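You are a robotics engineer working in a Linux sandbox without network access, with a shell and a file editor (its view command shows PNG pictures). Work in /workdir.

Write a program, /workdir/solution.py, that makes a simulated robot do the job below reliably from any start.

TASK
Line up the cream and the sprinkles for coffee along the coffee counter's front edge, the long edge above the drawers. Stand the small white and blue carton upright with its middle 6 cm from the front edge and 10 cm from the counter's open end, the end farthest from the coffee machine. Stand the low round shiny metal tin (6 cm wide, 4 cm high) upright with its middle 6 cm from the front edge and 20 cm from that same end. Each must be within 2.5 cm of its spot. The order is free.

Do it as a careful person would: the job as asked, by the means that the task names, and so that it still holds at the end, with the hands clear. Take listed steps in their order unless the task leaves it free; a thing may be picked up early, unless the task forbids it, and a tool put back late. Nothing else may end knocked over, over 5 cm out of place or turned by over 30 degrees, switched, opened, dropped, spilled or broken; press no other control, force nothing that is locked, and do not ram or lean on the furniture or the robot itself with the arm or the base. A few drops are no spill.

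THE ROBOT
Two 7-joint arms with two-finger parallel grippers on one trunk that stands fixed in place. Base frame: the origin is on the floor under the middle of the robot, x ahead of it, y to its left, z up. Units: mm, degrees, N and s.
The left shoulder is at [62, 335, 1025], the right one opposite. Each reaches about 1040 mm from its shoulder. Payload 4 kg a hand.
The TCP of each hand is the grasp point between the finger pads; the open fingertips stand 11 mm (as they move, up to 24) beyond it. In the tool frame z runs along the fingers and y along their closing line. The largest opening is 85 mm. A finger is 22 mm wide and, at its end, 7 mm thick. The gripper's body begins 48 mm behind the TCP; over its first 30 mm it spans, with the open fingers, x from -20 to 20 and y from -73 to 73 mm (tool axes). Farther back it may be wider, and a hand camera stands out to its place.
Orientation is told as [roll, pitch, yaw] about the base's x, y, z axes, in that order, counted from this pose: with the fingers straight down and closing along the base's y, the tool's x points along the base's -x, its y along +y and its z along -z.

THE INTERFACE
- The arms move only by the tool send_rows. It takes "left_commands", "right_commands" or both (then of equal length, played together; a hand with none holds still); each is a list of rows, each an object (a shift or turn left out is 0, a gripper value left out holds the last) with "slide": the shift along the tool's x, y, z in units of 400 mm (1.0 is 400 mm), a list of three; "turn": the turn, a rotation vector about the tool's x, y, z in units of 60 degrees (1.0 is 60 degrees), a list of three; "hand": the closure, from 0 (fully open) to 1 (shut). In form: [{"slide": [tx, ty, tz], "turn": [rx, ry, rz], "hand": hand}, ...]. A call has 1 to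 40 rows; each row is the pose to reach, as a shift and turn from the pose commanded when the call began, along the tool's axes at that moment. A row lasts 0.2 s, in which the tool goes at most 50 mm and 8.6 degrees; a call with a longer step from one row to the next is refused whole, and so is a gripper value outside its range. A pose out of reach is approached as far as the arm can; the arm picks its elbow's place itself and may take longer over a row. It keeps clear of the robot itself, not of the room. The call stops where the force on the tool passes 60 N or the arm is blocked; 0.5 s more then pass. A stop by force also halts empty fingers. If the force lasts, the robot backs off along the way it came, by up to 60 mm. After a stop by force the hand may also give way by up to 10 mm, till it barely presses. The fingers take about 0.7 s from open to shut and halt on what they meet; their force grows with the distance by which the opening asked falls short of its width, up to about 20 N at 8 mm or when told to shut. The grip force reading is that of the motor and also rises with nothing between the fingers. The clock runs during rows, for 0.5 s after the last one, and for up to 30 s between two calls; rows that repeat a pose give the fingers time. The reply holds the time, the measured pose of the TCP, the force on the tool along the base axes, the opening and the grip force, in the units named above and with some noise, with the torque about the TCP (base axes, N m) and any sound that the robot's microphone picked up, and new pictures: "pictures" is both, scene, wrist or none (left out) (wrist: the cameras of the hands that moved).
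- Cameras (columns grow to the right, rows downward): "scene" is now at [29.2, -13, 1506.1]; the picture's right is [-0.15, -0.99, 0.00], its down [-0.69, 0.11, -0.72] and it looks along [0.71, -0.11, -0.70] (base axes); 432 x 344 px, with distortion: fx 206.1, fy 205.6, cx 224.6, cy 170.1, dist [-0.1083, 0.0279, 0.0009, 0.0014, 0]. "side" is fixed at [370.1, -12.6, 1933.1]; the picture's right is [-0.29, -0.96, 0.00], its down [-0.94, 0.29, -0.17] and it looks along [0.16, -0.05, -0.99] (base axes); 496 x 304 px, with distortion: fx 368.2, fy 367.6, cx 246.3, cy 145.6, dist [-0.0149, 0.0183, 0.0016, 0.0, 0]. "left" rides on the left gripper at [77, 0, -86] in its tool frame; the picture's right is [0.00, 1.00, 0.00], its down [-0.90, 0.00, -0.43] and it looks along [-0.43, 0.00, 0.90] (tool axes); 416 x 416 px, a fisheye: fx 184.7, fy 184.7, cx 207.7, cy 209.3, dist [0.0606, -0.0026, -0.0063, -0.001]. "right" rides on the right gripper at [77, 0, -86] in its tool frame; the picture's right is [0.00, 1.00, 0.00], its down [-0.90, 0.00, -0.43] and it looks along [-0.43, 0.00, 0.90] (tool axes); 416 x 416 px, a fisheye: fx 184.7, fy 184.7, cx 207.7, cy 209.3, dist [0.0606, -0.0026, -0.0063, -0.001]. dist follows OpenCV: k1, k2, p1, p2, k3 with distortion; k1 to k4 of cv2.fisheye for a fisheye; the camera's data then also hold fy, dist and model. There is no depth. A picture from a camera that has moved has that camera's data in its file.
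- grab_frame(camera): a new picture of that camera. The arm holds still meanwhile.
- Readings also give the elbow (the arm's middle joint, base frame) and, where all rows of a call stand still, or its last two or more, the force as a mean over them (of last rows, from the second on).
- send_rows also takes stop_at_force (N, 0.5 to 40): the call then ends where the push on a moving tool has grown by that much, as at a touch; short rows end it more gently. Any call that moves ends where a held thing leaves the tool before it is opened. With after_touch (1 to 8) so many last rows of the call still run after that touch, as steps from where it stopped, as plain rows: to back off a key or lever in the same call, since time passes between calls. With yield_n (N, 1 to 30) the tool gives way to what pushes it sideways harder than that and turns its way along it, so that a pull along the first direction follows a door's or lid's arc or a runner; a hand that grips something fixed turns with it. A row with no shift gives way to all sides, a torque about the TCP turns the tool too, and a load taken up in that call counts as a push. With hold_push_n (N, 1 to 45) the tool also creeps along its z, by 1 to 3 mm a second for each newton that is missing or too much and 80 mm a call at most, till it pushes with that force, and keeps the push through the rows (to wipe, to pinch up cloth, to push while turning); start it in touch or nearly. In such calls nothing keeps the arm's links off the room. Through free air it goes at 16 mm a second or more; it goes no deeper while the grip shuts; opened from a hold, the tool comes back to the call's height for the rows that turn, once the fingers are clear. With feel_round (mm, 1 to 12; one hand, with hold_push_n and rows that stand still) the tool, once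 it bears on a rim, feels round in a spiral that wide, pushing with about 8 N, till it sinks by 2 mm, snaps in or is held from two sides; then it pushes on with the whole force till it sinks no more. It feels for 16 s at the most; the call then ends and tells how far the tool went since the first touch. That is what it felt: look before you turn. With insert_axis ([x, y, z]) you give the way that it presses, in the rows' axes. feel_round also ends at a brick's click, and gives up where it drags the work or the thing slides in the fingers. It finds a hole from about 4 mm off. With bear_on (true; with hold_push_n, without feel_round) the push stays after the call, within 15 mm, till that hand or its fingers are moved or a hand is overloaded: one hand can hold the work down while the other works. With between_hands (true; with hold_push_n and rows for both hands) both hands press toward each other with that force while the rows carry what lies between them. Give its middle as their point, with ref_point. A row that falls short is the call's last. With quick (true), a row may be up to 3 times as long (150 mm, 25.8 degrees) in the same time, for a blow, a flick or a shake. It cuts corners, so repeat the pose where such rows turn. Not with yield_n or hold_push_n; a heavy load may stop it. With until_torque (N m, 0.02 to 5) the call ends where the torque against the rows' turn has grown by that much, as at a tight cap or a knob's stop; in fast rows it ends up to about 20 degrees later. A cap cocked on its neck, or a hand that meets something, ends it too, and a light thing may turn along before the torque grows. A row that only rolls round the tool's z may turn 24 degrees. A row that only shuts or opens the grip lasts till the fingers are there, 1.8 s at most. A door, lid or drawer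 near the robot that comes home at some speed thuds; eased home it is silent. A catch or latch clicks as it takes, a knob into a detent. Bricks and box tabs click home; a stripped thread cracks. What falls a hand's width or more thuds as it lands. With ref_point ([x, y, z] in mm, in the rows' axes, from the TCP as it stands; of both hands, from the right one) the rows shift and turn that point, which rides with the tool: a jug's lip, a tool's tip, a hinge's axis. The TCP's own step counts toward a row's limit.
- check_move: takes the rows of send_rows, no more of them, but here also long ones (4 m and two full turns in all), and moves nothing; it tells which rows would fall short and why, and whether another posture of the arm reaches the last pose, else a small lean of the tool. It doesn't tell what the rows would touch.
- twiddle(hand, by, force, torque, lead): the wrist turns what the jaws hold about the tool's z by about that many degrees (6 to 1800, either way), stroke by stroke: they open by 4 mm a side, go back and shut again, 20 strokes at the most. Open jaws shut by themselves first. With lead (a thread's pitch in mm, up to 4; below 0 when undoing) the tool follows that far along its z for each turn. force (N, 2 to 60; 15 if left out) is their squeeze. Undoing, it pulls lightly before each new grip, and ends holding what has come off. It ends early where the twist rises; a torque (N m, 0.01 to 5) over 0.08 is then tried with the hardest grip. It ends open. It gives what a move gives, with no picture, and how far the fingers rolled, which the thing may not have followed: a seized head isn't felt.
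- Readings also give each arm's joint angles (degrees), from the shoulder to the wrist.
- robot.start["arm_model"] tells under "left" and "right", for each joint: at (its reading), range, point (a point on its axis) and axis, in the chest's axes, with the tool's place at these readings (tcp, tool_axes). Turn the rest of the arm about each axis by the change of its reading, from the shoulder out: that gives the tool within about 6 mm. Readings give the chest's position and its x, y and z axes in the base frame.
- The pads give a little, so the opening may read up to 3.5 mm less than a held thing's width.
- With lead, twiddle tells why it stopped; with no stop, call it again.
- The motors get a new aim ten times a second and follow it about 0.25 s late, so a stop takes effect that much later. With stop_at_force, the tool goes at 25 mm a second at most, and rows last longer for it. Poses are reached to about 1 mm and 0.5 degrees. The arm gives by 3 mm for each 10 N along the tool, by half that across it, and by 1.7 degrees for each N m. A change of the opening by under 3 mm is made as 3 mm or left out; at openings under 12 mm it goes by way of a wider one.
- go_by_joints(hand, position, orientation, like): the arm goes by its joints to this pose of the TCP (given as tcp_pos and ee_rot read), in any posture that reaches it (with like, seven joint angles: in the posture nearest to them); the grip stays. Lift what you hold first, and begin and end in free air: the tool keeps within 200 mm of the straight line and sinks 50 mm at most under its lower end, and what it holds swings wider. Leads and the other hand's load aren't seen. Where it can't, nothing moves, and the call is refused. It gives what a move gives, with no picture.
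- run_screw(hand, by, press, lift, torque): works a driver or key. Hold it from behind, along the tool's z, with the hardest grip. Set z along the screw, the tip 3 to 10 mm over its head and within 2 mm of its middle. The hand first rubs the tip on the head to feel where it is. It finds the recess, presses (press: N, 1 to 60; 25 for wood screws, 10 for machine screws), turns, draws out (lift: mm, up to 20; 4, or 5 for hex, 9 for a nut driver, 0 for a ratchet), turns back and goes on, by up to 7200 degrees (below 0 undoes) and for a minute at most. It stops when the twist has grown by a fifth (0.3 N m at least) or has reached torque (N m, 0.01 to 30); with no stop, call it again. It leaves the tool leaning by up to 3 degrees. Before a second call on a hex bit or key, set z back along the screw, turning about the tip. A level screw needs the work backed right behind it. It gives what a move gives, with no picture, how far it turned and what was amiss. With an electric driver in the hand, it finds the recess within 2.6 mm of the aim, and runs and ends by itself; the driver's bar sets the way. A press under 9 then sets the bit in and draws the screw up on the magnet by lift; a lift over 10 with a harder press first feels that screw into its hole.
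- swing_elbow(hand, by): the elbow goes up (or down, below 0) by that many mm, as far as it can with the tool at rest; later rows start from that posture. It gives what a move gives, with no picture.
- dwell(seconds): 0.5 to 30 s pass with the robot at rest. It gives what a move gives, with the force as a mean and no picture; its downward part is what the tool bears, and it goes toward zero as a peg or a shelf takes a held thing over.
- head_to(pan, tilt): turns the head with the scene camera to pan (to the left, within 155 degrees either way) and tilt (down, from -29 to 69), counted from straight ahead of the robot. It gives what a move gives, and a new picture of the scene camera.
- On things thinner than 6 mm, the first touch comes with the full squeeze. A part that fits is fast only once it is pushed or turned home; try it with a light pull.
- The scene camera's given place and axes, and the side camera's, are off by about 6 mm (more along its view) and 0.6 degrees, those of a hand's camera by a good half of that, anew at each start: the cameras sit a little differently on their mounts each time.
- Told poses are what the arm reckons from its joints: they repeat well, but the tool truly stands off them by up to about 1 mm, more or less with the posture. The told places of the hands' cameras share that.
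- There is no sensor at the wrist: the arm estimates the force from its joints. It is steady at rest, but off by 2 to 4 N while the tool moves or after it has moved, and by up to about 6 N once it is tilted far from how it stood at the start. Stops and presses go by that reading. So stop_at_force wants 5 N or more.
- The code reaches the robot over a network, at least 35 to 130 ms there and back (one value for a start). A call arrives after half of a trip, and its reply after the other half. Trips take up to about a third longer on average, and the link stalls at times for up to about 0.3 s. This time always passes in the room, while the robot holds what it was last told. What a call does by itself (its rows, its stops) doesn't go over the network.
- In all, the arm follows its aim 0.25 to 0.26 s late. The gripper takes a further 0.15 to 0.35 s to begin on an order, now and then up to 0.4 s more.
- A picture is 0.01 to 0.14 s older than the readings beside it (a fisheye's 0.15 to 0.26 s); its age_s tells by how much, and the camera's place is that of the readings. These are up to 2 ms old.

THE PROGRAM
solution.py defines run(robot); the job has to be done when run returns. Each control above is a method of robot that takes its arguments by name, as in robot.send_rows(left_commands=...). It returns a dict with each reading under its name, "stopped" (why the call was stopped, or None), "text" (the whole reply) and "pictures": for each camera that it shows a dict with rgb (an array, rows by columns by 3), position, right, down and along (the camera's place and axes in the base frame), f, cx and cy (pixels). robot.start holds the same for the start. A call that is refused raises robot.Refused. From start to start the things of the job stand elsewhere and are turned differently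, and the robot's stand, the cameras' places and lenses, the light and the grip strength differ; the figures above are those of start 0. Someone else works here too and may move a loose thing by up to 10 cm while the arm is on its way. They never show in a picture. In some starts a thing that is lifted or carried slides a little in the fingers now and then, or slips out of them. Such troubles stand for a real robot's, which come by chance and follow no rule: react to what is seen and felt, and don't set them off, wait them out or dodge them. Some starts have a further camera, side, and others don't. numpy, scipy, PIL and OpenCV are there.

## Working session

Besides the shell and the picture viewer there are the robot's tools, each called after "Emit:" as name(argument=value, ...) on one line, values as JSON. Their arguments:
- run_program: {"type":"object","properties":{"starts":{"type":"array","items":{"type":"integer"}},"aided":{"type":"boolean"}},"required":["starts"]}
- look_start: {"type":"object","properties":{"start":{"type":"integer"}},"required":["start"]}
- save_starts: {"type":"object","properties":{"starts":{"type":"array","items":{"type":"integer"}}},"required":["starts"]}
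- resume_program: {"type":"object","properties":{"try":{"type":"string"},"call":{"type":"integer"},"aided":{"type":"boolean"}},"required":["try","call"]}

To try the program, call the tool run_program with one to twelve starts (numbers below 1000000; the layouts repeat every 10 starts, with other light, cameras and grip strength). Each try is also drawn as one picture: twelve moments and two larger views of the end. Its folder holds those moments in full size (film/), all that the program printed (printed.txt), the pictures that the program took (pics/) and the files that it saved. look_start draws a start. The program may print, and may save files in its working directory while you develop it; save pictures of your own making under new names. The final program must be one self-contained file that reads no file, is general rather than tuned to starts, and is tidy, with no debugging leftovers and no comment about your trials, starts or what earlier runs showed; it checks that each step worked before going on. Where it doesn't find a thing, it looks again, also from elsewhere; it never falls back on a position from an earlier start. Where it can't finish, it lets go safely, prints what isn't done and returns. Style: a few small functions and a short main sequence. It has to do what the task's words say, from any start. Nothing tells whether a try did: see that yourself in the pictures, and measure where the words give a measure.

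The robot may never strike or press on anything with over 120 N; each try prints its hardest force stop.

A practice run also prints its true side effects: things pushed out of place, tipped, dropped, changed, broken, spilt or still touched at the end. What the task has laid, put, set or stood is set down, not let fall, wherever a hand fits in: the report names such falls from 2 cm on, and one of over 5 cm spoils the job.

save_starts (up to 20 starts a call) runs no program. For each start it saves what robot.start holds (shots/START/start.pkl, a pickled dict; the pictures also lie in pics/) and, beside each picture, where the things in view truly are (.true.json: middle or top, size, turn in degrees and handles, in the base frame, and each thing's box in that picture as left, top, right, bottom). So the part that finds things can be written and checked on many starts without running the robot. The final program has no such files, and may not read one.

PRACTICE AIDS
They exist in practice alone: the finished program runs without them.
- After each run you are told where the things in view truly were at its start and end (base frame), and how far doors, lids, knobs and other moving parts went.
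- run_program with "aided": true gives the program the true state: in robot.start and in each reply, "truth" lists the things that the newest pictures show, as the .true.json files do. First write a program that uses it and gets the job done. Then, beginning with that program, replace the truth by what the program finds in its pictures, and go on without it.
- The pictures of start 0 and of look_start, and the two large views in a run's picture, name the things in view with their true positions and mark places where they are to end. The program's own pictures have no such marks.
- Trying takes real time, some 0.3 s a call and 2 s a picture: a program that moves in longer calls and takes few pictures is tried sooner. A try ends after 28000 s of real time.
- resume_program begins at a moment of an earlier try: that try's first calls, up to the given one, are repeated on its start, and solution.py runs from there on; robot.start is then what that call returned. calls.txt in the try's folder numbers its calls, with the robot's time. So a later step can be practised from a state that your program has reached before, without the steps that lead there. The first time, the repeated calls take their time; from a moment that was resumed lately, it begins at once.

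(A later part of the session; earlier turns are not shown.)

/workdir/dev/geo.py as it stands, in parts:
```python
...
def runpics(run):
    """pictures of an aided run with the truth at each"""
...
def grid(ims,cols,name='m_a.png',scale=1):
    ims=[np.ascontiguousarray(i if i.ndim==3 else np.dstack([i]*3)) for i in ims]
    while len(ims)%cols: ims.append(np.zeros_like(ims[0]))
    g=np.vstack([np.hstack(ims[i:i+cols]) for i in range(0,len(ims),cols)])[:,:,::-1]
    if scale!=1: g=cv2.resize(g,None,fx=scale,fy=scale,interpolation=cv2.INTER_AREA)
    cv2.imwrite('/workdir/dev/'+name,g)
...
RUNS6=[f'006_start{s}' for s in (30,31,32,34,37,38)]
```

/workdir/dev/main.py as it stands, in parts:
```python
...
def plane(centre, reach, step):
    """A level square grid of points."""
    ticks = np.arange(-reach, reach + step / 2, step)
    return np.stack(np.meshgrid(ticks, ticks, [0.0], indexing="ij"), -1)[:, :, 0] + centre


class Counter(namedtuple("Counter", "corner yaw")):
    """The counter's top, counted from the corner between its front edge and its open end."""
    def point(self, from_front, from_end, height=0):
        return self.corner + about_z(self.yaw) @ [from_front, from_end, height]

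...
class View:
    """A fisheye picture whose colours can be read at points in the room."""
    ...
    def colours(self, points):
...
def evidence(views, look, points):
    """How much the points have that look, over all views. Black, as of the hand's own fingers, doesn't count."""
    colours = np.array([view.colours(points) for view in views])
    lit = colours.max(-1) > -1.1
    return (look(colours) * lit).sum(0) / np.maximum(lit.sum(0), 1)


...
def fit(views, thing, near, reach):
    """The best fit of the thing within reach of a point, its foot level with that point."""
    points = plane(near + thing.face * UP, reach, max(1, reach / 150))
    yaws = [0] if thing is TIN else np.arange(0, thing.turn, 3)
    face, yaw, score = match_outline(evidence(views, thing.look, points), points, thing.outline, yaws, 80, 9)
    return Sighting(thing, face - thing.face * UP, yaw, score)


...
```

```bash
cd /workdir/dev && cat -n main.py
```

```text
     1	"""Stands the cream carton and the sprinkles tin on their spots along the counter's front edge.
     2	
     3	The hand cameras find the counter's corner, the two things and the free room round them. Each thing is
     4	carried low over the counter in short steps, watched for slipping, and set down by touch.
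     5	Lengths are in mm and angles in degrees, in the robot's base frame.
     6	"""
     7	from collections import namedtuple
     8	from itertools import combinations, product
     9	
    10	import cv2
    11	import numpy as np
    12	from scipy import ndimage
    13	from scipy.spatial.transform import Rotation
    14	
    15	UP = np.array([0.0, 0.0, 1.0])
    16	FINGERS_DOWN = np.diag([-1.0, 1.0, -1.0])
    17	OPENING, FINGERTIP = 85, 11
    18	WRIST, WRIST_REACH = 310, (275, 712)    # how far the wrist is behind the TCP, and may be from the shoulder
    19	REST = {"left": (430, 330, 1200), "right": (430, -360, 1200)}
    20	REST_POSTURE = [0, 20, 0, 70, 0, 90, 0]
    21	HOVER, LIFT = 190, 25                   # heights over the counter: of the empty hand, of a carried thing's foot
    22	ON_SPOT, MOVED, SLIPPED = 15, 12, 10    # tolerances
    23	MATCH = 0.4                             # least score of a fitted outline
    24	TRIES = 7                               # for each thing
    25	
    26	# The open hand with camera and wrist as cross-sections: tool z, least and greatest tool x, half the width.
    27	HAND = np.array([(x, y, z)
    28	                 for z, back, front, half in [(15, -11, 11, 52), (-10, -12, 12, 62), (-30, -18, 18, 70),
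    29	                                              (-48, -20, 20, 73), (-78, -30, 30, 65), (-86, -38, 100, 30),
    30	                                              (-130, -42, 42, 42), (-170, -46, 85, 47), (-230, -46, 46, 46),
    31	                                              (-310, -46, 46, 46)]
    32	                 for x in np.linspace(back, front, 4) for y in np.linspace(-half, half, 5)])
    33	
    34	# Survey poses of each hand: distance from the front edge, distance from the open end, tilt.
    35	SURVEY = {"right": [(60, 110, 5), (220, 140, 25), (130, 340, 15)],
    36	          "left": [(60, 540, 5), (220, 340, 30), (220, 540, 30)]}
    37	
    38	
    39	# ---------------------------------------------------------------- the things
    40	# Colours are logarithms of red, green and blue, taken relative to the wood in the same picture.
    41	
    42	def yellowness(colour):
    43	    return colour[..., :2].mean(-1) - colour[..., 2]
    44	
    45	
    46	def gold(colour):
    47	    return np.clip((yellowness(colour) - 0.35) / 0.25, 0, 1)
    48	
    49	
    50	def blue(colour):
    51	    return np.clip((colour[..., 2] - colour[..., 0] - 0.8) / 0.4, 0, 1)
    52	
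    53	
    54	def white_or_blue(colour):
    55	    white = np.clip((-yellowness(colour) - 0.1) / 0.1, 0, 1) * (colour[..., 2] > 0)
    56	    return np.maximum(white, blue(colour))
    57	
    58	
    59	# look: the colour of its upper face; outline: signed distance from that face's rim; face: that face's height;
    60	# grip: the height at which it is held; turn: the step between its grasps; spot: where it is to go, from the
    61	# front edge and from the open end. A carton that has fallen over is first stood up well away from the edges.
    62	Thing = namedtuple("Thing", "name look outline width face height grip turn spot")
    63	CARTON = Thing("carton", blue, lambda a, b: np.maximum(abs(a), abs(b)) - 28.5, 57, 120, 136, 95, 90, (60, 100))
    64	FALLEN = Thing("carton", white_or_blue, lambda a, b: np.maximum(abs(a) - 60, abs(b) - 28.5),
    65	               57, 57, 57, 30, 180, (150, 120))
    66	TIN = Thing("tin", gold, lambda a, b: np.hypot(a, b) - 31, 62, 42, 42, 27, 15, (60, 200))
    67	
    68	Sighting = namedtuple("Sighting", "thing foot yaw score")
    69	Grasp = namedtuple("Grasp", "arm azimuth tilt")
    70	
    71	
    72	# ---------------------------------------------------------------- geometry
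    73	
    74	def about_z(angle):
    75	    return Rotation.from_euler("z", angle, degrees=True).as_matrix()
    76	
    77	
    78	def attitude(azimuth, tilt):
    79	    """Tool axes with the fingers tilted from straight down toward the azimuth, and the camera on that side."""
    80	    return Rotation.from_euler("zyz", [180, -tilt, azimuth], degrees=True).as_matrix() @ FINGERS_DOWN
    81	
    82	
    83	def nearest(angle, wanted, period=360):
    84	    """The angle, shifted by whole periods to lie nearest to the wanted one."""
    85	    return wanted + (angle - wanted + period / 2) % period - period / 2
    86	
    87	
    88	def plane(centre, reach, step):
    89	    """A level square grid of points."""
    90	    ticks = np.arange(-reach, reach + step / 2, step)
    91	    return np.stack(np.meshgrid(ticks, ticks, [0.0], indexing="ij"), -1)[:, :, 0] + centre
    92	
    93	
    94	class Counter(namedtuple("Counter", "corner yaw")):
    95	    """The counter's top, counted from the corner between its front edge and its open end."""
    96	
    97	    def point(self, from_front, from_end, height=0):
    98	        return self.corner + about_z(self.yaw) @ [from_front, from_end, height]
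    99	
   100	    def margin(self, points):
   101	        """How far the points lie inside those two edges."""
   102	        return ((points - self.corner) @ about_z(self.yaw))[..., :2].min(-1)
   103	
   104	
   105	# ---------------------------------------------------------------- the arms
   106	
   107	class Arm:
   108	    """One arm, steered by the place of its TCP and the azimuth and tilt of its fingers."""
   109	
   110	    def __init__(self, robot, side):
   111	        self.robot, self.side, self.reply, self.azimuth = robot, side, robot.start, 0.0
   112	        self.shoulder = np.add(robot.start["chest position"], robot.start["arm_model"][side]["point"][1])
   113	
   114	    def note(self, reply):
   115	        self.reply = reply
   116	        self.place = np.array(reply[f"{self.side}_tcp_pos"])
   117	        self.axes = Rotation.from_euler("xyz", reply[f"{self.side}_ee_rot"], degrees=True).as_matrix() @ FINGERS_DOWN
   118	        self.width = reply[f"{self.side}_width"]
   119	        self.azimuth = nearest(np.degrees(np.arctan2(self.axes[0, 1], -self.axes[1, 1])), self.azimuth)
   120	        fingers = self.axes[:, 2] @ about_z(self.azimuth)
   121	        self.tilt = np.degrees(np.arctan2(fingers[0], -fingers[2]))
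   122	
   123	    def send(self, rows, **options):
   124	        self.note(self.robot.send_rows(**{f"{self.side}_commands": rows}, **options))
   125	
   126	    def go(self, place, azimuth=None, tilt=None, step=40, **options):
   127	        """Moves straight to the pose; tells whether it got there."""
   128	        start = np.array([*self.place, self.azimuth, self.tilt])
   129	        end = np.array([*place, self.azimuth if azimuth is None else azimuth, self.tilt if tilt is None else tilt])
   130	        count = int(max(np.linalg.norm(end[:3] - start[:3]) / step, np.linalg.norm(end[3:] - start[3:]) / 7.5)) + 1
   131	        poses = np.linspace(start, end, count + 1)[1:]
   132	        for first in range(0, count, 20):
   133	            self.send([{"slide": list((pose[:3] - self.place) @ self.axes / 400),
   134	                        "turn": list(Rotation.from_matrix(self.axes.T @ attitude(*pose[3:])).as_rotvec(True) / 60)}
   135	                       for pose in poses[first:first + 20]], **options)
   136	            if self.reply["stopped"]:
   137	                return False
   138	        return np.linalg.norm(self.place - end[:3]) < 8
   139	
   140	    def grip(self, opening):
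   141	        self.send([{"hand": 1 - opening / OPENING}] * 3)
   142	
   143	    def take_posture(self):
   144	        """Goes by its joints to the rest pose, with the elbow up and the wrist in the middle of its range."""
   145	        self.azimuth = 0.0
   146	        self.note(self.robot.go_by_joints(hand=self.side, position=list(REST[self.side]), orientation=[0, 0, 180],
   147	                                          like=REST_POSTURE))
   148	
   149	    def rest(self):
   150	        self.go(REST[self.side], 0, 0)
   151	        swivel, lean = self.reply[f"{self.side}_joint angles"][:2]
   152	        if abs(swivel) > 45 or lean < 0:
   153	            self.take_posture()
   154	
   155	    def look(self):
   156	        """A picture from the hand's camera, once the arm has settled."""
   157	        self.note(self.robot.dwell(seconds=0.5))
   158	        return View(self.robot.grab_frame(camera=self.side)["pictures"][self.side])
   159	
   160	    def bearing(self, point):
   161	        offset = point - self.shoulder
   162	        return np.degrees(np.arctan2(offset[1], offset[0]))
   163	
   164	    def reaches(self, places, axes):
   165	        distance = np.linalg.norm(places - WRIST * axes[..., 2] - self.shoulder, axis=-1)
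   166	        return np.all((distance > WRIST_REACH[0]) & (distance < WRIST_REACH[1]))
   167	
   168	    def holds(self, thing):
   169	        return abs(self.width - thing.width) < 6
   170	
   171	
   172	# ---------------------------------------------------------------- seeing
   173	
   174	class View:
   175	    """A fisheye picture whose colours can be read at points in the room."""
   176	
   177	    def __init__(self, picture):
   178	        self.camera, self.eye = picture, np.array(picture["position"])
   179	        logs = np.log(cv2.GaussianBlur(picture["rgb"].astype(np.float32), (0, 0), 0.7) + 4)
   180	        self.image = logs - np.median(logs[logs[..., 0] >= np.percentile(logs[..., 0], 60)], axis=0)
   181	
   182	    def colours(self, points):
   183	        camera = self.camera
   184	        x, y, z = (np.dot(points - self.eye, camera[axis]) for axis in ("right", "down", "along"))
   185	        radius = np.hypot(x, y) + 1e-9
   186	        angle = np.minimum(np.arctan2(radius, z), 1.4)
   187	        scale = angle * np.polyval([*camera["dist"][::-1], 1], angle ** 2) / radius
   188	        columns, rows = camera["cx"] + camera["f"] * scale * x, camera["cy"] + camera["fy"] * scale * y
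   189	        return cv2.remap(self.image, np.float32(columns), np.float32(rows), cv2.INTER_LINEAR, borderValue=(-3, -3, -3))
   190	
   191	
   192	def evidence(views, look, points):
   193	    """How much the points have that look, over all views. Black, as of the hand's own fingers, doesn't count."""
   194	    colours = np.array([view.colours(points) for view in views])
   195	    lit = colours.max(-1) > -1.1
   196	    return (look(colours) * lit).sum(0) / np.maximum(lit.sum(0), 1)
   197	
   198	
   199	def match_outline(image, points, outline, yaws, size, band):
   200	    """The place, yaw and score of the outline that best parts a full inside from an empty outside."""
   201	    step = points[1, 0, 0] - points[0, 0, 0]
   202	    best = (None, 0.0, -np.inf)
   203	    for yaw in yaws:
   204	        local = plane(0, step * (size // step), step) @ about_z(yaw)
   205	        distance = outline(local[..., 0], local[..., 1])
   206	        weight = np.clip(distance / step, -1, 1) * np.clip((band - abs(distance)) / step, 0, 1)
   207	        inside, outside = np.maximum(-weight, 0), np.maximum(weight, 0)
   208	        scores = cv2.filter2D(np.float32(image), -1, inside / inside.sum() - outside / outside.sum(),
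   209	                              borderType=cv2.BORDER_CONSTANT)
   210	        if scores.max() > best[2]:
   211	            best = (points[np.unravel_index(scores.argmax(), scores.shape)], yaw, float(scores.max()))
   212	    return best
   213	
   214	
   215	def fit(views, thing, near, reach):
   216	    """The best fit of the thing within reach of a point, its foot level with that point."""
   217	    points = plane(near + thing.face * UP, reach, max(1, reach / 150))
   218	    yaws = [0] if thing is TIN else np.arange(0, thing.turn, 3)
   219	    face, yaw, score = match_outline(evidence(views, thing.look, points), points, thing.outline, yaws, 80, 9)
   220	    return Sighting(thing, face - thing.face * UP, yaw, score)
   221	
   222	
   223	def find(views, thing, counter):
   224	    """Where the thing is on the counter, or None. The carton may also be found lying."""
   225	    middle = counter.point(280, 350)
   226	    found = fit(views, thing, middle, 360)
   227	    if found.score < MATCH and thing is CARTON:
   228	        points = plane(middle + FALLEN.face * UP, 360, 3)
   229	        amount = cv2.GaussianBlur(evidence(views, blue, points) * (counter.margin(points) > 0), (0, 0), 8)
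   230	        bluest = points[np.unravel_index(amount.argmax(), amount.shape)]
   231	        found = fit(views, FALLEN, bluest - FALLEN.face * UP, 150)
   232	    return found if found.score > MATCH and counter.margin(found.foot) > 0 else None
   233	
   234	
   235	def level_of_top(views, centre):
   236	    """The height at which the wood grain of the views coincides."""
   237	    def agreement(height):
   238	        grains = []
   239	        for view in views:
   240	            grey = view.colours(plane([*centre, height], 220, 2)).mean(-1)
   241	            grain = grey - cv2.GaussianBlur(grey, (0, 0), 3)
   242	            grains.append(grain / np.sqrt(cv2.GaussianBlur(grain ** 2, (0, 0), 6) + 1e-4))
   243	        return sum(np.mean(one * other) for one, other in combinations(grains, 2))
   244	    return max(np.arange(800.0, 1040.0, 3), key=agreement)
   245	
   246	
   247	def outline_counter(views, centre):
   248	    """The counter, a bare place on it and a score. Its top looks the same in all views; the floor shifts."""
   249	    points = plane([*centre, level_of_top(views, centre)], 340, 2)
   250	    colours = np.array([view.colours(points) for view in views])
   251	    lit = colours.mean(-1).min(0) > -1.2
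   252	    colours -= np.median((colours - colours[0])[:, lit], axis=1)[:, None, None]
   253	    same = np.clip(2 - np.sqrt(colours.var(0).sum(-1)) / 0.06, 0, 1) * lit
   254	    corner, yaw, score = match_outline(same, points, lambda a, b: np.maximum(-a, -b), np.arange(-20, 21), 220, 25)
   255	    barest = cv2.blur(same, (90, 90)).argmax()
   256	    return Counter(corner, yaw), points.reshape(-1, 3)[barest], score
   257	
   258	
   259	def bare_wood(views, points):
   260	    """For each view, where it shows bare counter: the colour of wood, and the same as in another view."""
   261	    colours = np.array([cv2.medianBlur(view.colours(points), 3) for view in views])
   262	    lit = colours.mean(-1) > -1.1
   263	    for colour, seen in zip(colours, lit):
   264	        colour -= np.median(colour[seen], axis=0)
   265	    yellow = yellowness(colours)
   266	    wood = lit & (abs(yellow - 0.05) < 0.2) & (colours[..., 0] - colours[..., 1] - yellow / 2 > -0.045)
   267	    bare = np.zeros_like(wood)
   268	    for one, other in combinations(range(len(views)), 2):
   269	        both = wood[one] & wood[other]
   270	        if both.any():
   271	            change = colours[one] - colours[other]
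   272	            change -= np.median(change[both], axis=0)
   273	            bare[[one, other]] |= both & (abs(change.mean(-1)) < 0.2) & (np.ptp(change, axis=-1) < 0.06)
   274	    return ndimage.binary_opening(ndimage.binary_closing(bare, np.ones((1, 3, 3))), np.ones((1, 5, 5)))
   275	
   276	
   277	class Room:
   278	    """The free room over the counter: all that lies on or above a line of sight to bare wood."""
   279	    CELL = 5
   280	
   281	    def __init__(self, views, counter, sighting):
   282	        points = plane(counter.point(300, 480), 520, self.CELL)
   283	        self.origin, levels = points[0, 0], np.arange(self.CELL, 330, self.CELL)
   284	        taken = np.ones((*points.shape[:2], len(levels)), bool)
   285	        for view, bare in zip(views, bare_wood(views, points)):
   286	            above = view.eye[2] - self.origin[2]
   287	            for index, level in enumerate(levels[levels < above - 30]):
   288	                ground = view.eye + (points - view.eye) * above / (above - level)
   289	                cells = np.moveaxis((ground - self.origin)[..., :2] / self.CELL, -1, 0)
   290	                taken[..., index] &= ~ndimage.map_coordinates(bare, cells, order=0)
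   291	        own = (points - sighting.foot) @ about_z(sighting.yaw)
   292	        taken[(sighting.thing.outline(own[..., 0], own[..., 1]) < 18) | (counter.margin(points) < 30)] = False
   293	        self.distance = ndimage.distance_transform_edt(~np.logical_and.accumulate(taken, axis=2)) * self.CELL
   294	
   295	    def crowding(self, points):
   296	        """A cost that grows as the points come near anything but the thing to be moved."""
   297	        cells = np.moveaxis((points - self.origin) / self.CELL - UP, -1, 0)
   298	        return np.exp(-ndimage.map_coordinates(self.distance, cells, order=1, mode="nearest") / 8).sum(-1)
   299	
   300	
   301	# ---------------------------------------------------------------- planning
   302	
   303	def over(grip, axes, rise):
   304	    """The place on the way in to a grip that lies so much higher: above it, and somewhat back."""
   305	    away = UP - 0.4 * axes[:, 2]
   306	    return grip + away * rise / away[2]
   307	
   308	
   309	def plan_grasp(arms, room, sighting):
   310	    """The arm and attitude that reach the thing with the most room to spare, or None."""
   311	    thing, grip = sighting.thing, sighting.foot + sighting.thing.grip * UP
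   312	    turns, tilts = ([0], [-25, -15]) if thing is FALLEN else (range(0, 360, thing.turn), range(20, 61, 5))
   313	    options = []
   314	    for arm, turn, tilt in product(arms, turns, tilts):
   315	        azimuth = nearest(sighting.yaw + turn, arm.bearing(grip))
   316	        twist, axes = abs(azimuth - arm.bearing(grip)), attitude(azimuth, tilt)
   317	        if (twist < 80 or thing is FALLEN) and arm.reaches(np.array([grip, over(grip, axes, HOVER - thing.grip)]), axes):
   318	            effort = (twist + 1.5 * abs(tilt) + np.linalg.norm(grip - arm.shoulder) / 3) / 400
   319	            options.append((room.crowding(grip + HAND @ axes.T) + effort, Grasp(arm, azimuth, tilt)))
   320	    return min(options, key=lambda option: option[0])[1] if options else None
   321	
   322	
   323	def plan_carry(room, counter, sighting, grasp):
   324	    """Poses (x, y, z, azimuth, tilt) on a free curve that would slide the thing to its spot, or None."""
   325	    thing, arm = sighting.thing, grasp.arm
   326	    grip, goal = sighting.foot + thing.grip * UP, counter.point(*thing.spot)
   327	    section = plane(0, 60, 15).reshape(-1, 3)
   328	    section = section[thing.outline(section[:, 0], section[:, 1]) < 4] @ about_z(grasp.azimuth).T
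   329	    load = np.vstack([section + (z - thing.grip) * UP for z in (0, thing.face)]) @ attitude(*grasp[1:])
   330	    pitch = 90 if thing is FALLEN else 0
   331	    share = np.linspace(0, 1, int(np.linalg.norm((goal - grip)[:2]) / 25 + pitch / 12) + 2)[:, None]
   332	    options = []
   333	    for azimuth in counter.yaw + np.arange(-90, 91, min(thing.turn, 90)):
   334	        angles = grasp[1:] + share * [azimuth - grasp.azimuth, pitch]
   335	        axes = np.array([attitude(*pair) for pair in angles])
   336	        body = np.vstack([load, HAND]) @ axes.transpose(0, 2, 1)
   337	        for bend in plane(0, 180, 60).reshape(-1, 3):
   338	            places = grip + share * (goal - grip) + 2 * share * (1 - share) * bend
   339	            places[:, 2] = goal[2] - body[:, :len(load), 2].min(1)
   340	            inside = counter.margin(places)
   341	            if arm.reaches(places + LIFT * UP, axes) and inside.min() >= min(inside[0], inside[-1]):
   342	                crowding = room.crowding(places[:, None] + body)
   343	                effort = (abs(azimuth - arm.bearing(goal)) + np.linalg.norm(bend) / 3) / 400
   344	                options.append((crowding.mean() + crowding[-1] + effort, np.hstack([places, angles])))
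   345	    return min(options, key=lambda option: option[0])[1] if options else None
   346	
   347	
   348	# ---------------------------------------------------------------- doing
   349	
   350	def touch_down(arm, lowest):
   351	    """Lowers the hand gently until it bears, or down to that height. A stop counts once it repeats."""
   352	    for _ in range(4):
   353	        height = arm.place[2]
   354	        arm.go([*arm.place[:2], lowest], step=5, stop_at_force=6)
   355	        if arm.place[2] < lowest + 10 or arm.place[2] > height - 2:
   356	            break
   357	    return arm.place[2] > lowest + 2
   358	
   359	
   360	def find_counter(arm):
   361	    """Finds the counter's corner by sight and its height by touch; None if that fails from several places."""
   362	    for centre in ((420, -200), (420, -300), (500, -150)):
   363	        views = []
   364	        for offset in ((-40, -65), (-40, 65), (40, 65), (40, -65)):
   365	            arm.go([*np.add(centre, offset), 1190], 0, 0)
   366	            views.append(arm.look())
   367	        counter, bare, score = outline_counter(views, np.add(centre, (60, 0)))
   368	        if score > 0.6 and arm.go(bare + HOVER * UP) and arm.go(bare + 40 * UP, step=25):
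   369	            touched = touch_down(arm, bare[2] - 15)
   370	            level = arm.place[2] - FINGERTIP
   371	            arm.go(bare + HOVER * UP)
   372	            if touched and abs(level - bare[2]) < 18:
   373	                return Counter(np.array([*counter.corner[:2], level]), counter.yaw)
   374	    return None
   375	
   376	
   377	def survey(arms, counter, shift):
   378	    """Views of the counter from both hands; the shift moves all the viewpoints along the front edge."""
   379	    views = []
   380	    for arm in arms:
   381	        for from_front, from_end, tilt in SURVEY[arm.side]:
   382	            arm.go(counter.point(from_front, from_end + shift, 250), counter.yaw, tilt)
   383	            views.append(arm.look())
   384	        arm.rest()
   385	    return views
   386	
   387	
   388	def point_to_cap(views, sighting):
   389	    """The lying carton's sighting with its yaw toward the end from which the cap sticks out."""
   390	    def cap(yaw):
   391	        patch = plane([68, 0, FALLEN.grip + 5], 4, 2) * [1, 2, 1] @ about_z(yaw).T + sighting.foot
   392	        return sum(evidence([view], white_or_blue, patch).mean() for view in views)
   393	    return sighting._replace(yaw=max(sighting.yaw, sighting.yaw + 180, key=cap))
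   394	
   395	
   396	def pick(sighting, grasp):
   397	    """Comes down on the thing in stages, looking at each, and grips it. Fails if it has been moved."""
   398	    thing, (arm, azimuth, tilt), foot = sighting.thing, grasp, sighting.foot
   399	    stages = ((HOVER, {}), (thing.height + 32, {"step": 25}), (thing.grip, {"step": 5, "stop_at_force": 10}))
   400	    for height, manner in stages:
   401	        place = over(foot + thing.grip * UP, attitude(azimuth, tilt), height - thing.grip)
   402	        if not arm.go(place, azimuth, tilt, **manner):
   403	            return False
   404	        seen = fit([arm.look()], thing, foot, 100)
   405	        if seen.score < MATCH or np.linalg.norm(seen.foot - foot) > MOVED:
   406	            return False
   407	        foot = seen.foot
   408	        if thing is not TIN:
   409	            azimuth = nearest(seen.yaw, azimuth, thing.turn)
   410	    arm.grip(thing.width - 14)
   411	    return arm.holds(thing)
   412	
   413	
   414	def hold_in_hand(arm, thing):
   415	    """Where the held thing's foot is, from the TCP: ahead, across and up."""
   416	    view = arm.look()
   417	    fits = [fit([view], thing, arm.place - (thing.grip + sag) * UP, 60) for sag in range(-9, 31, 3)]
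   418	    return (max(fits, key=lambda seen: seen.score).foot - arm.place) @ about_z(arm.azimuth)
   419	
   420	
   421	def carry(arm, thing, poses):
   422	    """Carries the thing along the poses, stopping short if it slips, and sets it down if it is still held."""
   423	    watched = thing is not FALLEN
   424	    hold = watched and hold_in_hand(arm, thing)
   425	    for pose in poses:
   426	        arrived = arm.go(pose[:3] + LIFT * UP, *pose[3:], step=10)
   427	        if not (arrived and arm.holds(thing)) or watched and np.linalg.norm(hold_in_hand(arm, thing) - hold) > SLIPPED:
   428	            print(f"The {thing.name} slipped or was held up on the way.")
   429	            break
   430	    if arm.holds(thing):
   431	        touch_down(arm, pose[2] - 5)
   432	
   433	
   434	def let_go(arm, counter):
   435	    """Opens the hand and withdraws it the way it came in."""
   436	    arm.grip(OPENING)
   437	    rise = counter.corner[2] + HOVER - arm.place[2]
   438	    if rise > 0:
   439	        arm.go(over(arm.place, arm.axes, rise), step=20)
   440	    arm.rest()
   441	
   442	
   443	def move(arms, counter, views, sighting):
   444	    """One try at bringing the thing to its spot."""
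   445	    if sighting.thing is FALLEN:
   446	        sighting = point_to_cap(views, sighting)
   447	    room = Room(views, counter, sighting)
   448	    grasp = plan_grasp(arms, room, sighting)
   449	    poses = grasp and plan_carry(room, counter, sighting, grasp)
   450	    if poses is None:
   451	        print(f"The {sighting.thing.name} is out of reach.")
   452	        return
   453	    try:
   454	        if pick(sighting, grasp):
   455	            poses[0, :2] = grasp.arm.place[:2]
   456	            carry(grasp.arm, sighting.thing, poses)
   457	    except grasp.arm.robot.Refused as refusal:
   458	        print(f"A move was refused: {refusal}")
   459	        if grasp.arm.holds(sighting.thing):
   460	            touch_down(grasp.arm, poses[0, 2] - 5)
   461	    let_go(grasp.arm, counter)
   462	
   463	
   464	def on_spot(sighting, counter):
   465	    return (sighting is not None and sighting.thing is not FALLEN
   466	            and np.linalg.norm(sighting.foot - counter.point(*sighting.thing.spot)) < ON_SPOT)
   467	
   468	
   469	def line_up(arms, counter):
   470	    """Surveys and moves until one survey shows both things on their spots; gives the things that aren't."""
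   471	    tries, shift = {CARTON: 0, TIN: 0}, 0
   472	    while True:
   473	        views = survey(arms, counter, shift)
   474	        found = {thing: find(views, thing, counter) for thing in tries}
   475	        undone = [thing for thing in tries if not on_spot(found[thing], counter)]
   476	        thing = next((thing for thing in undone if tries[thing] < TRIES), None)
   477	        if thing is None:
   478	            return undone
   479	        tries[thing] += 1
   480	        shift = 0 if found[thing] else 45 * (-1) ** tries[thing]
   481	        if found[thing]:
   482	            move(arms, counter, views, found[thing])
   483	
   484	
   485	def run(robot):
   486	    left, right = arms = Arm(robot, "left"), Arm(robot, "right")
   487	    undone = [CARTON, TIN]
   488	    try:
   489	        for arm in arms:
   490	            arm.take_posture()
   491	        counter = find_counter(right)
   492	        right.rest()
   493	        if counter is None:
   494	            print("The counter's corner was not found.")
   495	        else:
   496	            undone = line_up(arms, counter)
   497	    except robot.Refused as refusal:
   498	        print(f"A move was refused: {refusal}")
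   499	    for thing in undone:
   500	        print(f"Not done: the {thing.name} was not seen standing on its spot.")
   501	    if not undone:
   502	        print("Done: the carton and the tin stand on their spots.")
```

```bash
cd /workdir/dev && cat e1.py geo.py world.py motion.py sheet.py; ls; ls ../runs
```

```text
from geo import *
import main as M, time
for r in RUNS6:
    P=runpics(r); tr=P[0]['truth']; T=tr['coffee counter']['top']; c=np.array([T[0]-150,T[1]-260,920.])
    V=[M.View(p) for p in P]
    t=time.time(); C,bare,sc=M.outline_counter(V[:4],(500,-200))
    print(r,'corner',np.round(C.corner-c),C.yaw,round(sc,2),'bare',np.round(bare-c),round(time.time()-t,1))
    C=M.Counter(c,0); views=[V[i] for i in (4,7,5,8,10,11)]
    for th,n in ((M.CARTON,'double cream carton'),(M.TIN,'sprinkles tin')):
        t=time.time(); s=M.find(views,th,C); t1=time.time()
        room=M.Room(views,C,s); t2=time.time()
        class R: start=start(0)
        arms=[M.Arm(R,'left'),M.Arm(R,'right')]
        g=M.plan_grasp(arms,room,s); poses=M.plan_carry(room,C,s,g)
        print('   ',th.name,np.round(s.foot[:2]-tr[n]['centre'][:2],1),round(M.nearest(s.yaw-tr[n]['yaw'],0,90)),round(s.score,2),g.arm.side,g[1:],np.round(poses[len(poses)//2]-[*c,0,0]),poses[-1,3],np.round([t1-t,t2-t1,time.time()-t2],1))
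import numpy as np, cv2, pickle, json, glob
def project(p, P):
    P=np.asarray(P,float)
    d=P-np.asarray(p['position'])
    x=d@np.asarray(p['right']);y=d@np.asarray(p['down']);z=d@np.asarray(p['along'])
    k=p.get('dist')
    if p.get('model')=='fisheye':
        r=np.hypot(x,y)+1e-9; t=np.arctan2(r,z)
        td=t*(1+k[0]*t**2+k[1]*t**4+k[2]*t**6+k[3]*t**8)
        u,v=x/r*td,y/r*td
    else:
        z=np.maximum(z,1e-3)
        a,b=x/z,y/z; r2=a*a+b*b
        g=1+k[0]*r2+k[1]*r2**2+k[4]*r2**3
        u=a*g+2*k[2]*a*b+k[3]*(r2+2*a*a); v=b*g+k[2]*(r2+2*b*b)+2*k[3]*a*b
    return np.stack([p['cx']+p['f']*u,p['cy']+p.get('fy',p['f'])*v],-1)
def ortho(p,x0,x1,y0,y1,z,res=1.0):
    xs=np.arange(x1,x0,-res); ys=np.arange(y1,y0,-res)
    X,Y=np.meshgrid(xs,ys,indexing='ij')
    uv=project(p,np.stack([X,Y,np.full_like(X,z)],-1)).astype(np.float32)
    return cv2.remap(p['rgb'],uv[...,0],uv[...,1],cv2.INTER_CUBIC)
def truth(s):
    th={}
    for f in glob.glob(f'/workdir/shots/{s}/pics/*.true.json'):
        for t in json.load(open(f))['things']: th[t['name']]=t
    return th
def start(s): return pickle.load(open(f'/workdir/shots/{s}/start.pkl','rb'))
def loadpic(png):
    p=json.load(open(png[:-4]+'.json')); p['rgb']=cv2.imread(png)[:,:,::-1].copy()
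    for k in ('position','right','down','along','dist'): p[k]=np.array(p[k])
    return p
def runpics(run):
    """pictures of an aided run with the truth at each"""
    out=[]
    tr=[json.loads(l) for l in open(f'/workdir/runs/{run}/truths.jsonl')]
    fs=sorted(glob.glob(f'/workdir/runs/{run}/pics/*.png'))
    fs=[f for f in fs if not f.split('/')[-1].startswith('000')]
    known={t['name']:t for t in tr[0]['truth']}
    for f,t in zip(fs,tr[1:]):
        p=loadpic(f); p['name']=f.split('/')[-1][:-4]
        assert np.allclose(list(t['pics'].values())[0],p['position'],atol=0.2),(f,t['pics'])
        known=dict(known); known.update({x['name']:x for x in t['truth']})
        p['truth']=known; p['inview']=[x['name'] for x in t['truth']]; out.append(p)
    return out
def grid(ims,cols,name='m_a.png',scale=1):
    ims=[np.ascontiguousarray(i if i.ndim==3 else np.dstack([i]*3)) for i in ims]
    while len(ims)%cols: ims.append(np.zeros_like(ims[0]))
    g=np.vstack([np.hstack(ims[i:i+cols]) for i in range(0,len(ims),cols)])[:,:,::-1]
    if scale!=1: g=cv2.resize(g,None,fx=scale,fy=scale,interpolation=cv2.INTER_AREA)
    cv2.imwrite('/workdir/dev/'+name,g)
RUNS5=[f'005_start{s}' for s in (0,1,2,3,4,5,7,8,9,16,20,21)]
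RUNS6=[f'006_start{s}' for s in (30,31,32,34,37,38)]
"""true room geometry in the counter frame, for evaluation only"""
import numpy as np
def solids(P):
    u,v,z=P[...,0],P[...,1],P[...,2]
    cyl=lambda a,b,r,h: np.maximum(np.hypot(u-a,v-b)-r,z-h)
    box=lambda a0,a1,b0,b1,h: np.maximum.reduce([a0-u,u-a1,b0-v,v-b1,z-h])
    return dict(shaker=np.minimum(cyl(465,600,np.interp(z,[0,150,190],[31,44,24]),190),cyl(465,600,23,216)),
      vase=cyl(535,400,np.interp(z,[0,70,245],[36,52,20]),245), carafe=cyl(600,530,40,260), tray=cyl(165,550,122,20),
      cups=np.minimum.reduce([cyl(199,524,39,95),cyl(179,609,39,95),cyl(226,570,14,80),cyl(240,631,14,80)]),
      box=box(340,570,101,219,65), wad=box(384,527,131,192,107), machine=np.minimum(box(276,640,725,945,330),box(205,640,725,945,40)))
import numpy as np
from scipy.spatial.transform import Rotation as Rot

DOWN = np.diag([-1.0, 1.0, -1.0])

def attitude(azimuth, tilt):
    return Rot.from_euler("zyz", [180, -tilt, azimuth], degrees=True).as_matrix() @ DOWN

class Arm:
    def __init__(self, robot, side):
        self.robot, self.side, self.last = robot, side, robot.start
    def read(self, k): return self.last[f"{self.side}_{k}"]
    @property
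    def pos(self): return np.array(self.read("tcp_pos"), float)
    @property
    def axes(self): return Rot.from_euler("xyz", self.read("ee_rot"), degrees=True).as_matrix() @ DOWN
    def send(self, rows, **kw):
        self.last = self.robot.send_rows(**{f"{self.side}_commands": rows}, **kw)
        if self.last["stopped"]: log("STOP", self.side, self.last["stopped"])
        watch(self.last)
        return self.last
    def rows(self, pos, axes, step=40):
        shift = self.axes.T @ (np.asarray(pos, float) - self.pos)
        turn = Rot.from_matrix(self.axes.T @ axes).as_rotvec(degrees=True)
        n = int(min(40, max(2, np.ceil(max(np.linalg.norm(shift) / step, np.linalg.norm(turn) / 7.5)))))
        return [{"slide": list(shift * s / 400), "turn": list(turn * s / 60)} for s in np.arange(1, n + 1) / n]
    def move(self, pos, axes=None, step=40, **kw):
        axes = self.axes if axes is None else axes
        r = self.send(self.rows(pos, axes, step), **kw)
        log(self.side, "to", np.round(pos), "err", np.round(self.pos - pos, 1), "j", self.read("joint angles"), "el", self.read("elbow"), "w", self.read("width"), "F", self.read("force"), "t", r["clock"])
        return r
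    def flip(self):
        m = self.robot.start["arm_model"][self.side]
        sign = -np.sign(m["at"][6]) * np.sign(np.dot(m["axis"][6], m["tool_axes"][2]))
        self.send([{"turn": [0, 0, sign * a / 60]} for a in np.linspace(20, 180, 9)])
    def grip(self, v):
        r = self.send([{"hand": v}] * 3)
        log(self.side, "grip", v, self.read("width"), self.read("finger_force"))
    def look(self):
        r = self.robot.grab_frame(camera=self.side); watch(r)
        return r
    def by_joints(self, pos, axes, like):
        e = Rot.from_matrix(axes @ DOWN).as_euler("xyz", degrees=True)
        self.last = self.robot.go_by_joints(hand=self.side, position=list(map(float, pos)), orientation=list(e), like=like)
        log(self.side, "joints", np.round(pos), np.round(self.pos - pos, 1), self.read("joint angles"), self.last["clock"], self.last["stopped"])

import json
LOG = open("log.txt", "w")
SEEN = {}
def log(*a): print(*a, file=LOG, flush=True)
def watch(r):
    for t in r.get("truth") or []:
        if "centre" in t and t["name"] not in ("lid", "coffee cup"):
            v = (t["centre"], t.get("yaw"), t.get("tilt"))
            if t["name"] in SEEN and SEEN[t["name"]][0] != v: log("   TRUTH", t["name"], v)
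            SEEN[t["name"]] = (v, t)
    if r.get("pictures"):
        with open("truths.jsonl", "a") as f:
            f.write(json.dumps({"pics": {c: list(map(float, p["position"])) for c, p in r["pictures"].items()}, "truth": r.get("truth")}) + "\n")
import sys,glob,cv2,numpy as np,os
run=sys.argv[1]; names=sys.argv[2].split(',') if len(sys.argv)>2 else None
fs=sorted(glob.glob(f'/workdir/runs/{run}/pics/*.png'))
if names: fs=[f for f in fs if os.path.basename(f)[:3] in names]
cols=int(sys.argv[3]) if len(sys.argv)>3 else 4
S=int(sys.argv[4]) if len(sys.argv)>4 else 416
ims=[]
for f in fs:
    im=cv2.resize(cv2.imread(f),(S,S),interpolation=cv2.INTER_CUBIC); cv2.putText(im,os.path.basename(f)[:-4],(3,15),0,0.5,(0,255,255),1); ims.append(im)
while len(ims)%cols: ims.append(np.zeros_like(ims[0]))
cv2.imwrite('/workdir/dev/m_a.png',np.vstack([np.hstack(ims[i:i+cols]) for i in range(0,len(ims),cols)]))
aided1.py
collect.py
e1.py
geo.py
m_a.png
m_b.png
main.py
mont.py
motion.py
ov.py
sheet.py
t1.py
t2.py
t3.py
t4.py
t5.py
t6.py
t7.py
t8.py
t9.py
world.py
002_start6
003_start6
004_start6
005_start0
005_start1
005_start16
005_start2
005_start20
005_start21
005_start3
005_start4
005_start5
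005_start7
005_start8
005_start9
006_start30
006_start31
006_start32
006_start34
006_start37
006_start38
```

```bash
cd /workdir/dev && cat > e2.py <<'EOF'
from geo import *
import main as M, time
ims=[]
for r in RUNS6:
    P=runpics(r); tr=P[0]['truth']; T=tr['coffee counter']['top']; c=np.array([T[0]-150,T[1]-260,920.])
    V=[M.View(p) for p in P]
    C=M.Counter(c,0); views=[V[i] for i in (4,7,5,8,10,11)]
    n='double cream carton'
    s=M.fit(views,M.CARTON,C.point(280,350),360)
    print(r,s.foot[:2]-tr[n]['centre'][:2],s.yaw,tr[n]['yaw'],s.score)
    pts=M.plane(np.array([*tr[n]['centre'][:2],1040.]),70,1)
    for v in views:
        col=v.colours(pts); 
        ims.append(np.uint8(np.clip(np.exp(col)*130,0,255)))
        print('   ',np.round(col[70-20,70],2),np.round(col[70+20,70],2))
    ims.append(np.uint8(M.evidence(views,M.blue,pts)*255))
grid(ims,7)
EOF
python3 e2.py
```

```text
006_start30 [3.6 2. ] 75 -17.0 0.38905391097068787
    [-1.43 -0.91 -0.2 ] [-1.4  -0.99 -0.36]
    [-2.   -1.31 -0.48] [-2.14 -1.31 -0.37]
    [-1.5  -1.03 -0.33] [0.2  0.32 0.4 ]
    [-1.7  -1.16 -0.39] [-0.89 -0.69 -0.34]
    [-2.06 -1.35 -0.53] [-1.76 -1.28 -0.6 ]
    [-1.68 -1.06 -0.25] [-0.8  -0.59 -0.2 ]
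006_start31 [4.6 4.4] 30 32.0 0.4255049228668213
    [-1.77 -1.15 -0.36] [0.11 0.25 0.41]
    [-2.2  -1.45 -0.54] [-1.27 -0.88 -0.3 ]
    [-2.16 -1.41 -0.5 ] [-0.13 -0.03  0.03]
    [-1.09 -0.78 -0.22] [-3.42 -3.23 -3.07]
    [-2.07 -1.64 -0.96] [-0.48 -0.34 -0.16]
    [-0.11  0.02  0.32] [-0.09  0.05  0.25]
006_start32 [1.  2.6] 84 85.0 0.3304775357246399
    [-0.73 -0.45  0.01] [-2.11 -2.03 -1.95]
    [-1.13 -0.84 -0.29] [-0.5  -0.36 -0.14]
    [-1.1  -0.74 -0.15] [0.16 0.26 0.35]
    [-1.26 -0.88 -0.26] [-3.63 -3.55 -3.32]
    [-1.71 -1.18 -0.41] [-1.43 -1.08 -0.49]
    [-1.29 -0.86 -0.16] [-1.15 -0.75 -0.2 ]
006_start34 [2.2 2. ] 9 -175.0 0.33574360609054565
    [-1.89 -1.34 -0.57] [-0.43 -0.3  -0.11]
    [-0.77 -0.67 -0.54] [-1.12 -0.84 -0.39]
    [-1.43 -1.02 -0.37] [-0.13 -0.02  0.08]
    [-1.38 -0.99 -0.45] [-3.29 -3.19 -2.85]
    [-1.92 -1.95 -1.97] [-2.13 -1.37 -0.47]
    [-1.51 -1.02 -0.3 ] [0.22 0.47 0.86]
006_start37 [-1.8  4.8] 0 91.0 0.3669523298740387
    [-1.74 -1.22 -0.42] [-2.24 -1.51 -0.58]
    [-2.35 -1.54 -0.6 ] [-1.88 -1.2  -0.41]
    [-1.96 -1.27 -0.43] [-1.31 -1.02 -0.47]
    [-0.38 -0.2   0.06] [-1.23 -0.97 -0.44]
    [-2.23 -1.4  -0.48] [-2.55 -1.65 -0.61]
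    [-0.84 -0.48  0.11] [-1.93 -1.23 -0.28]
006_start38 [ 3.4 -1.2] 6 -82.0 0.4336964190006256
    [-1.59 -1.   -0.25] [-0.43 -0.29 -0.03]
    [-0.65 -0.46 -0.05] [-0.2  -0.07  0.07]
    [-1.93 -1.24 -0.44] [0.03 0.14 0.28]
    [-0.67 -0.4   0.09] [-0.77 -0.58 -0.24]
    [-1.91 -1.28 -0.44] [-2.18 -1.43 -0.51]
    [-0.93 -0.61  0.  ] [-2.1  -1.26 -0.29]
```

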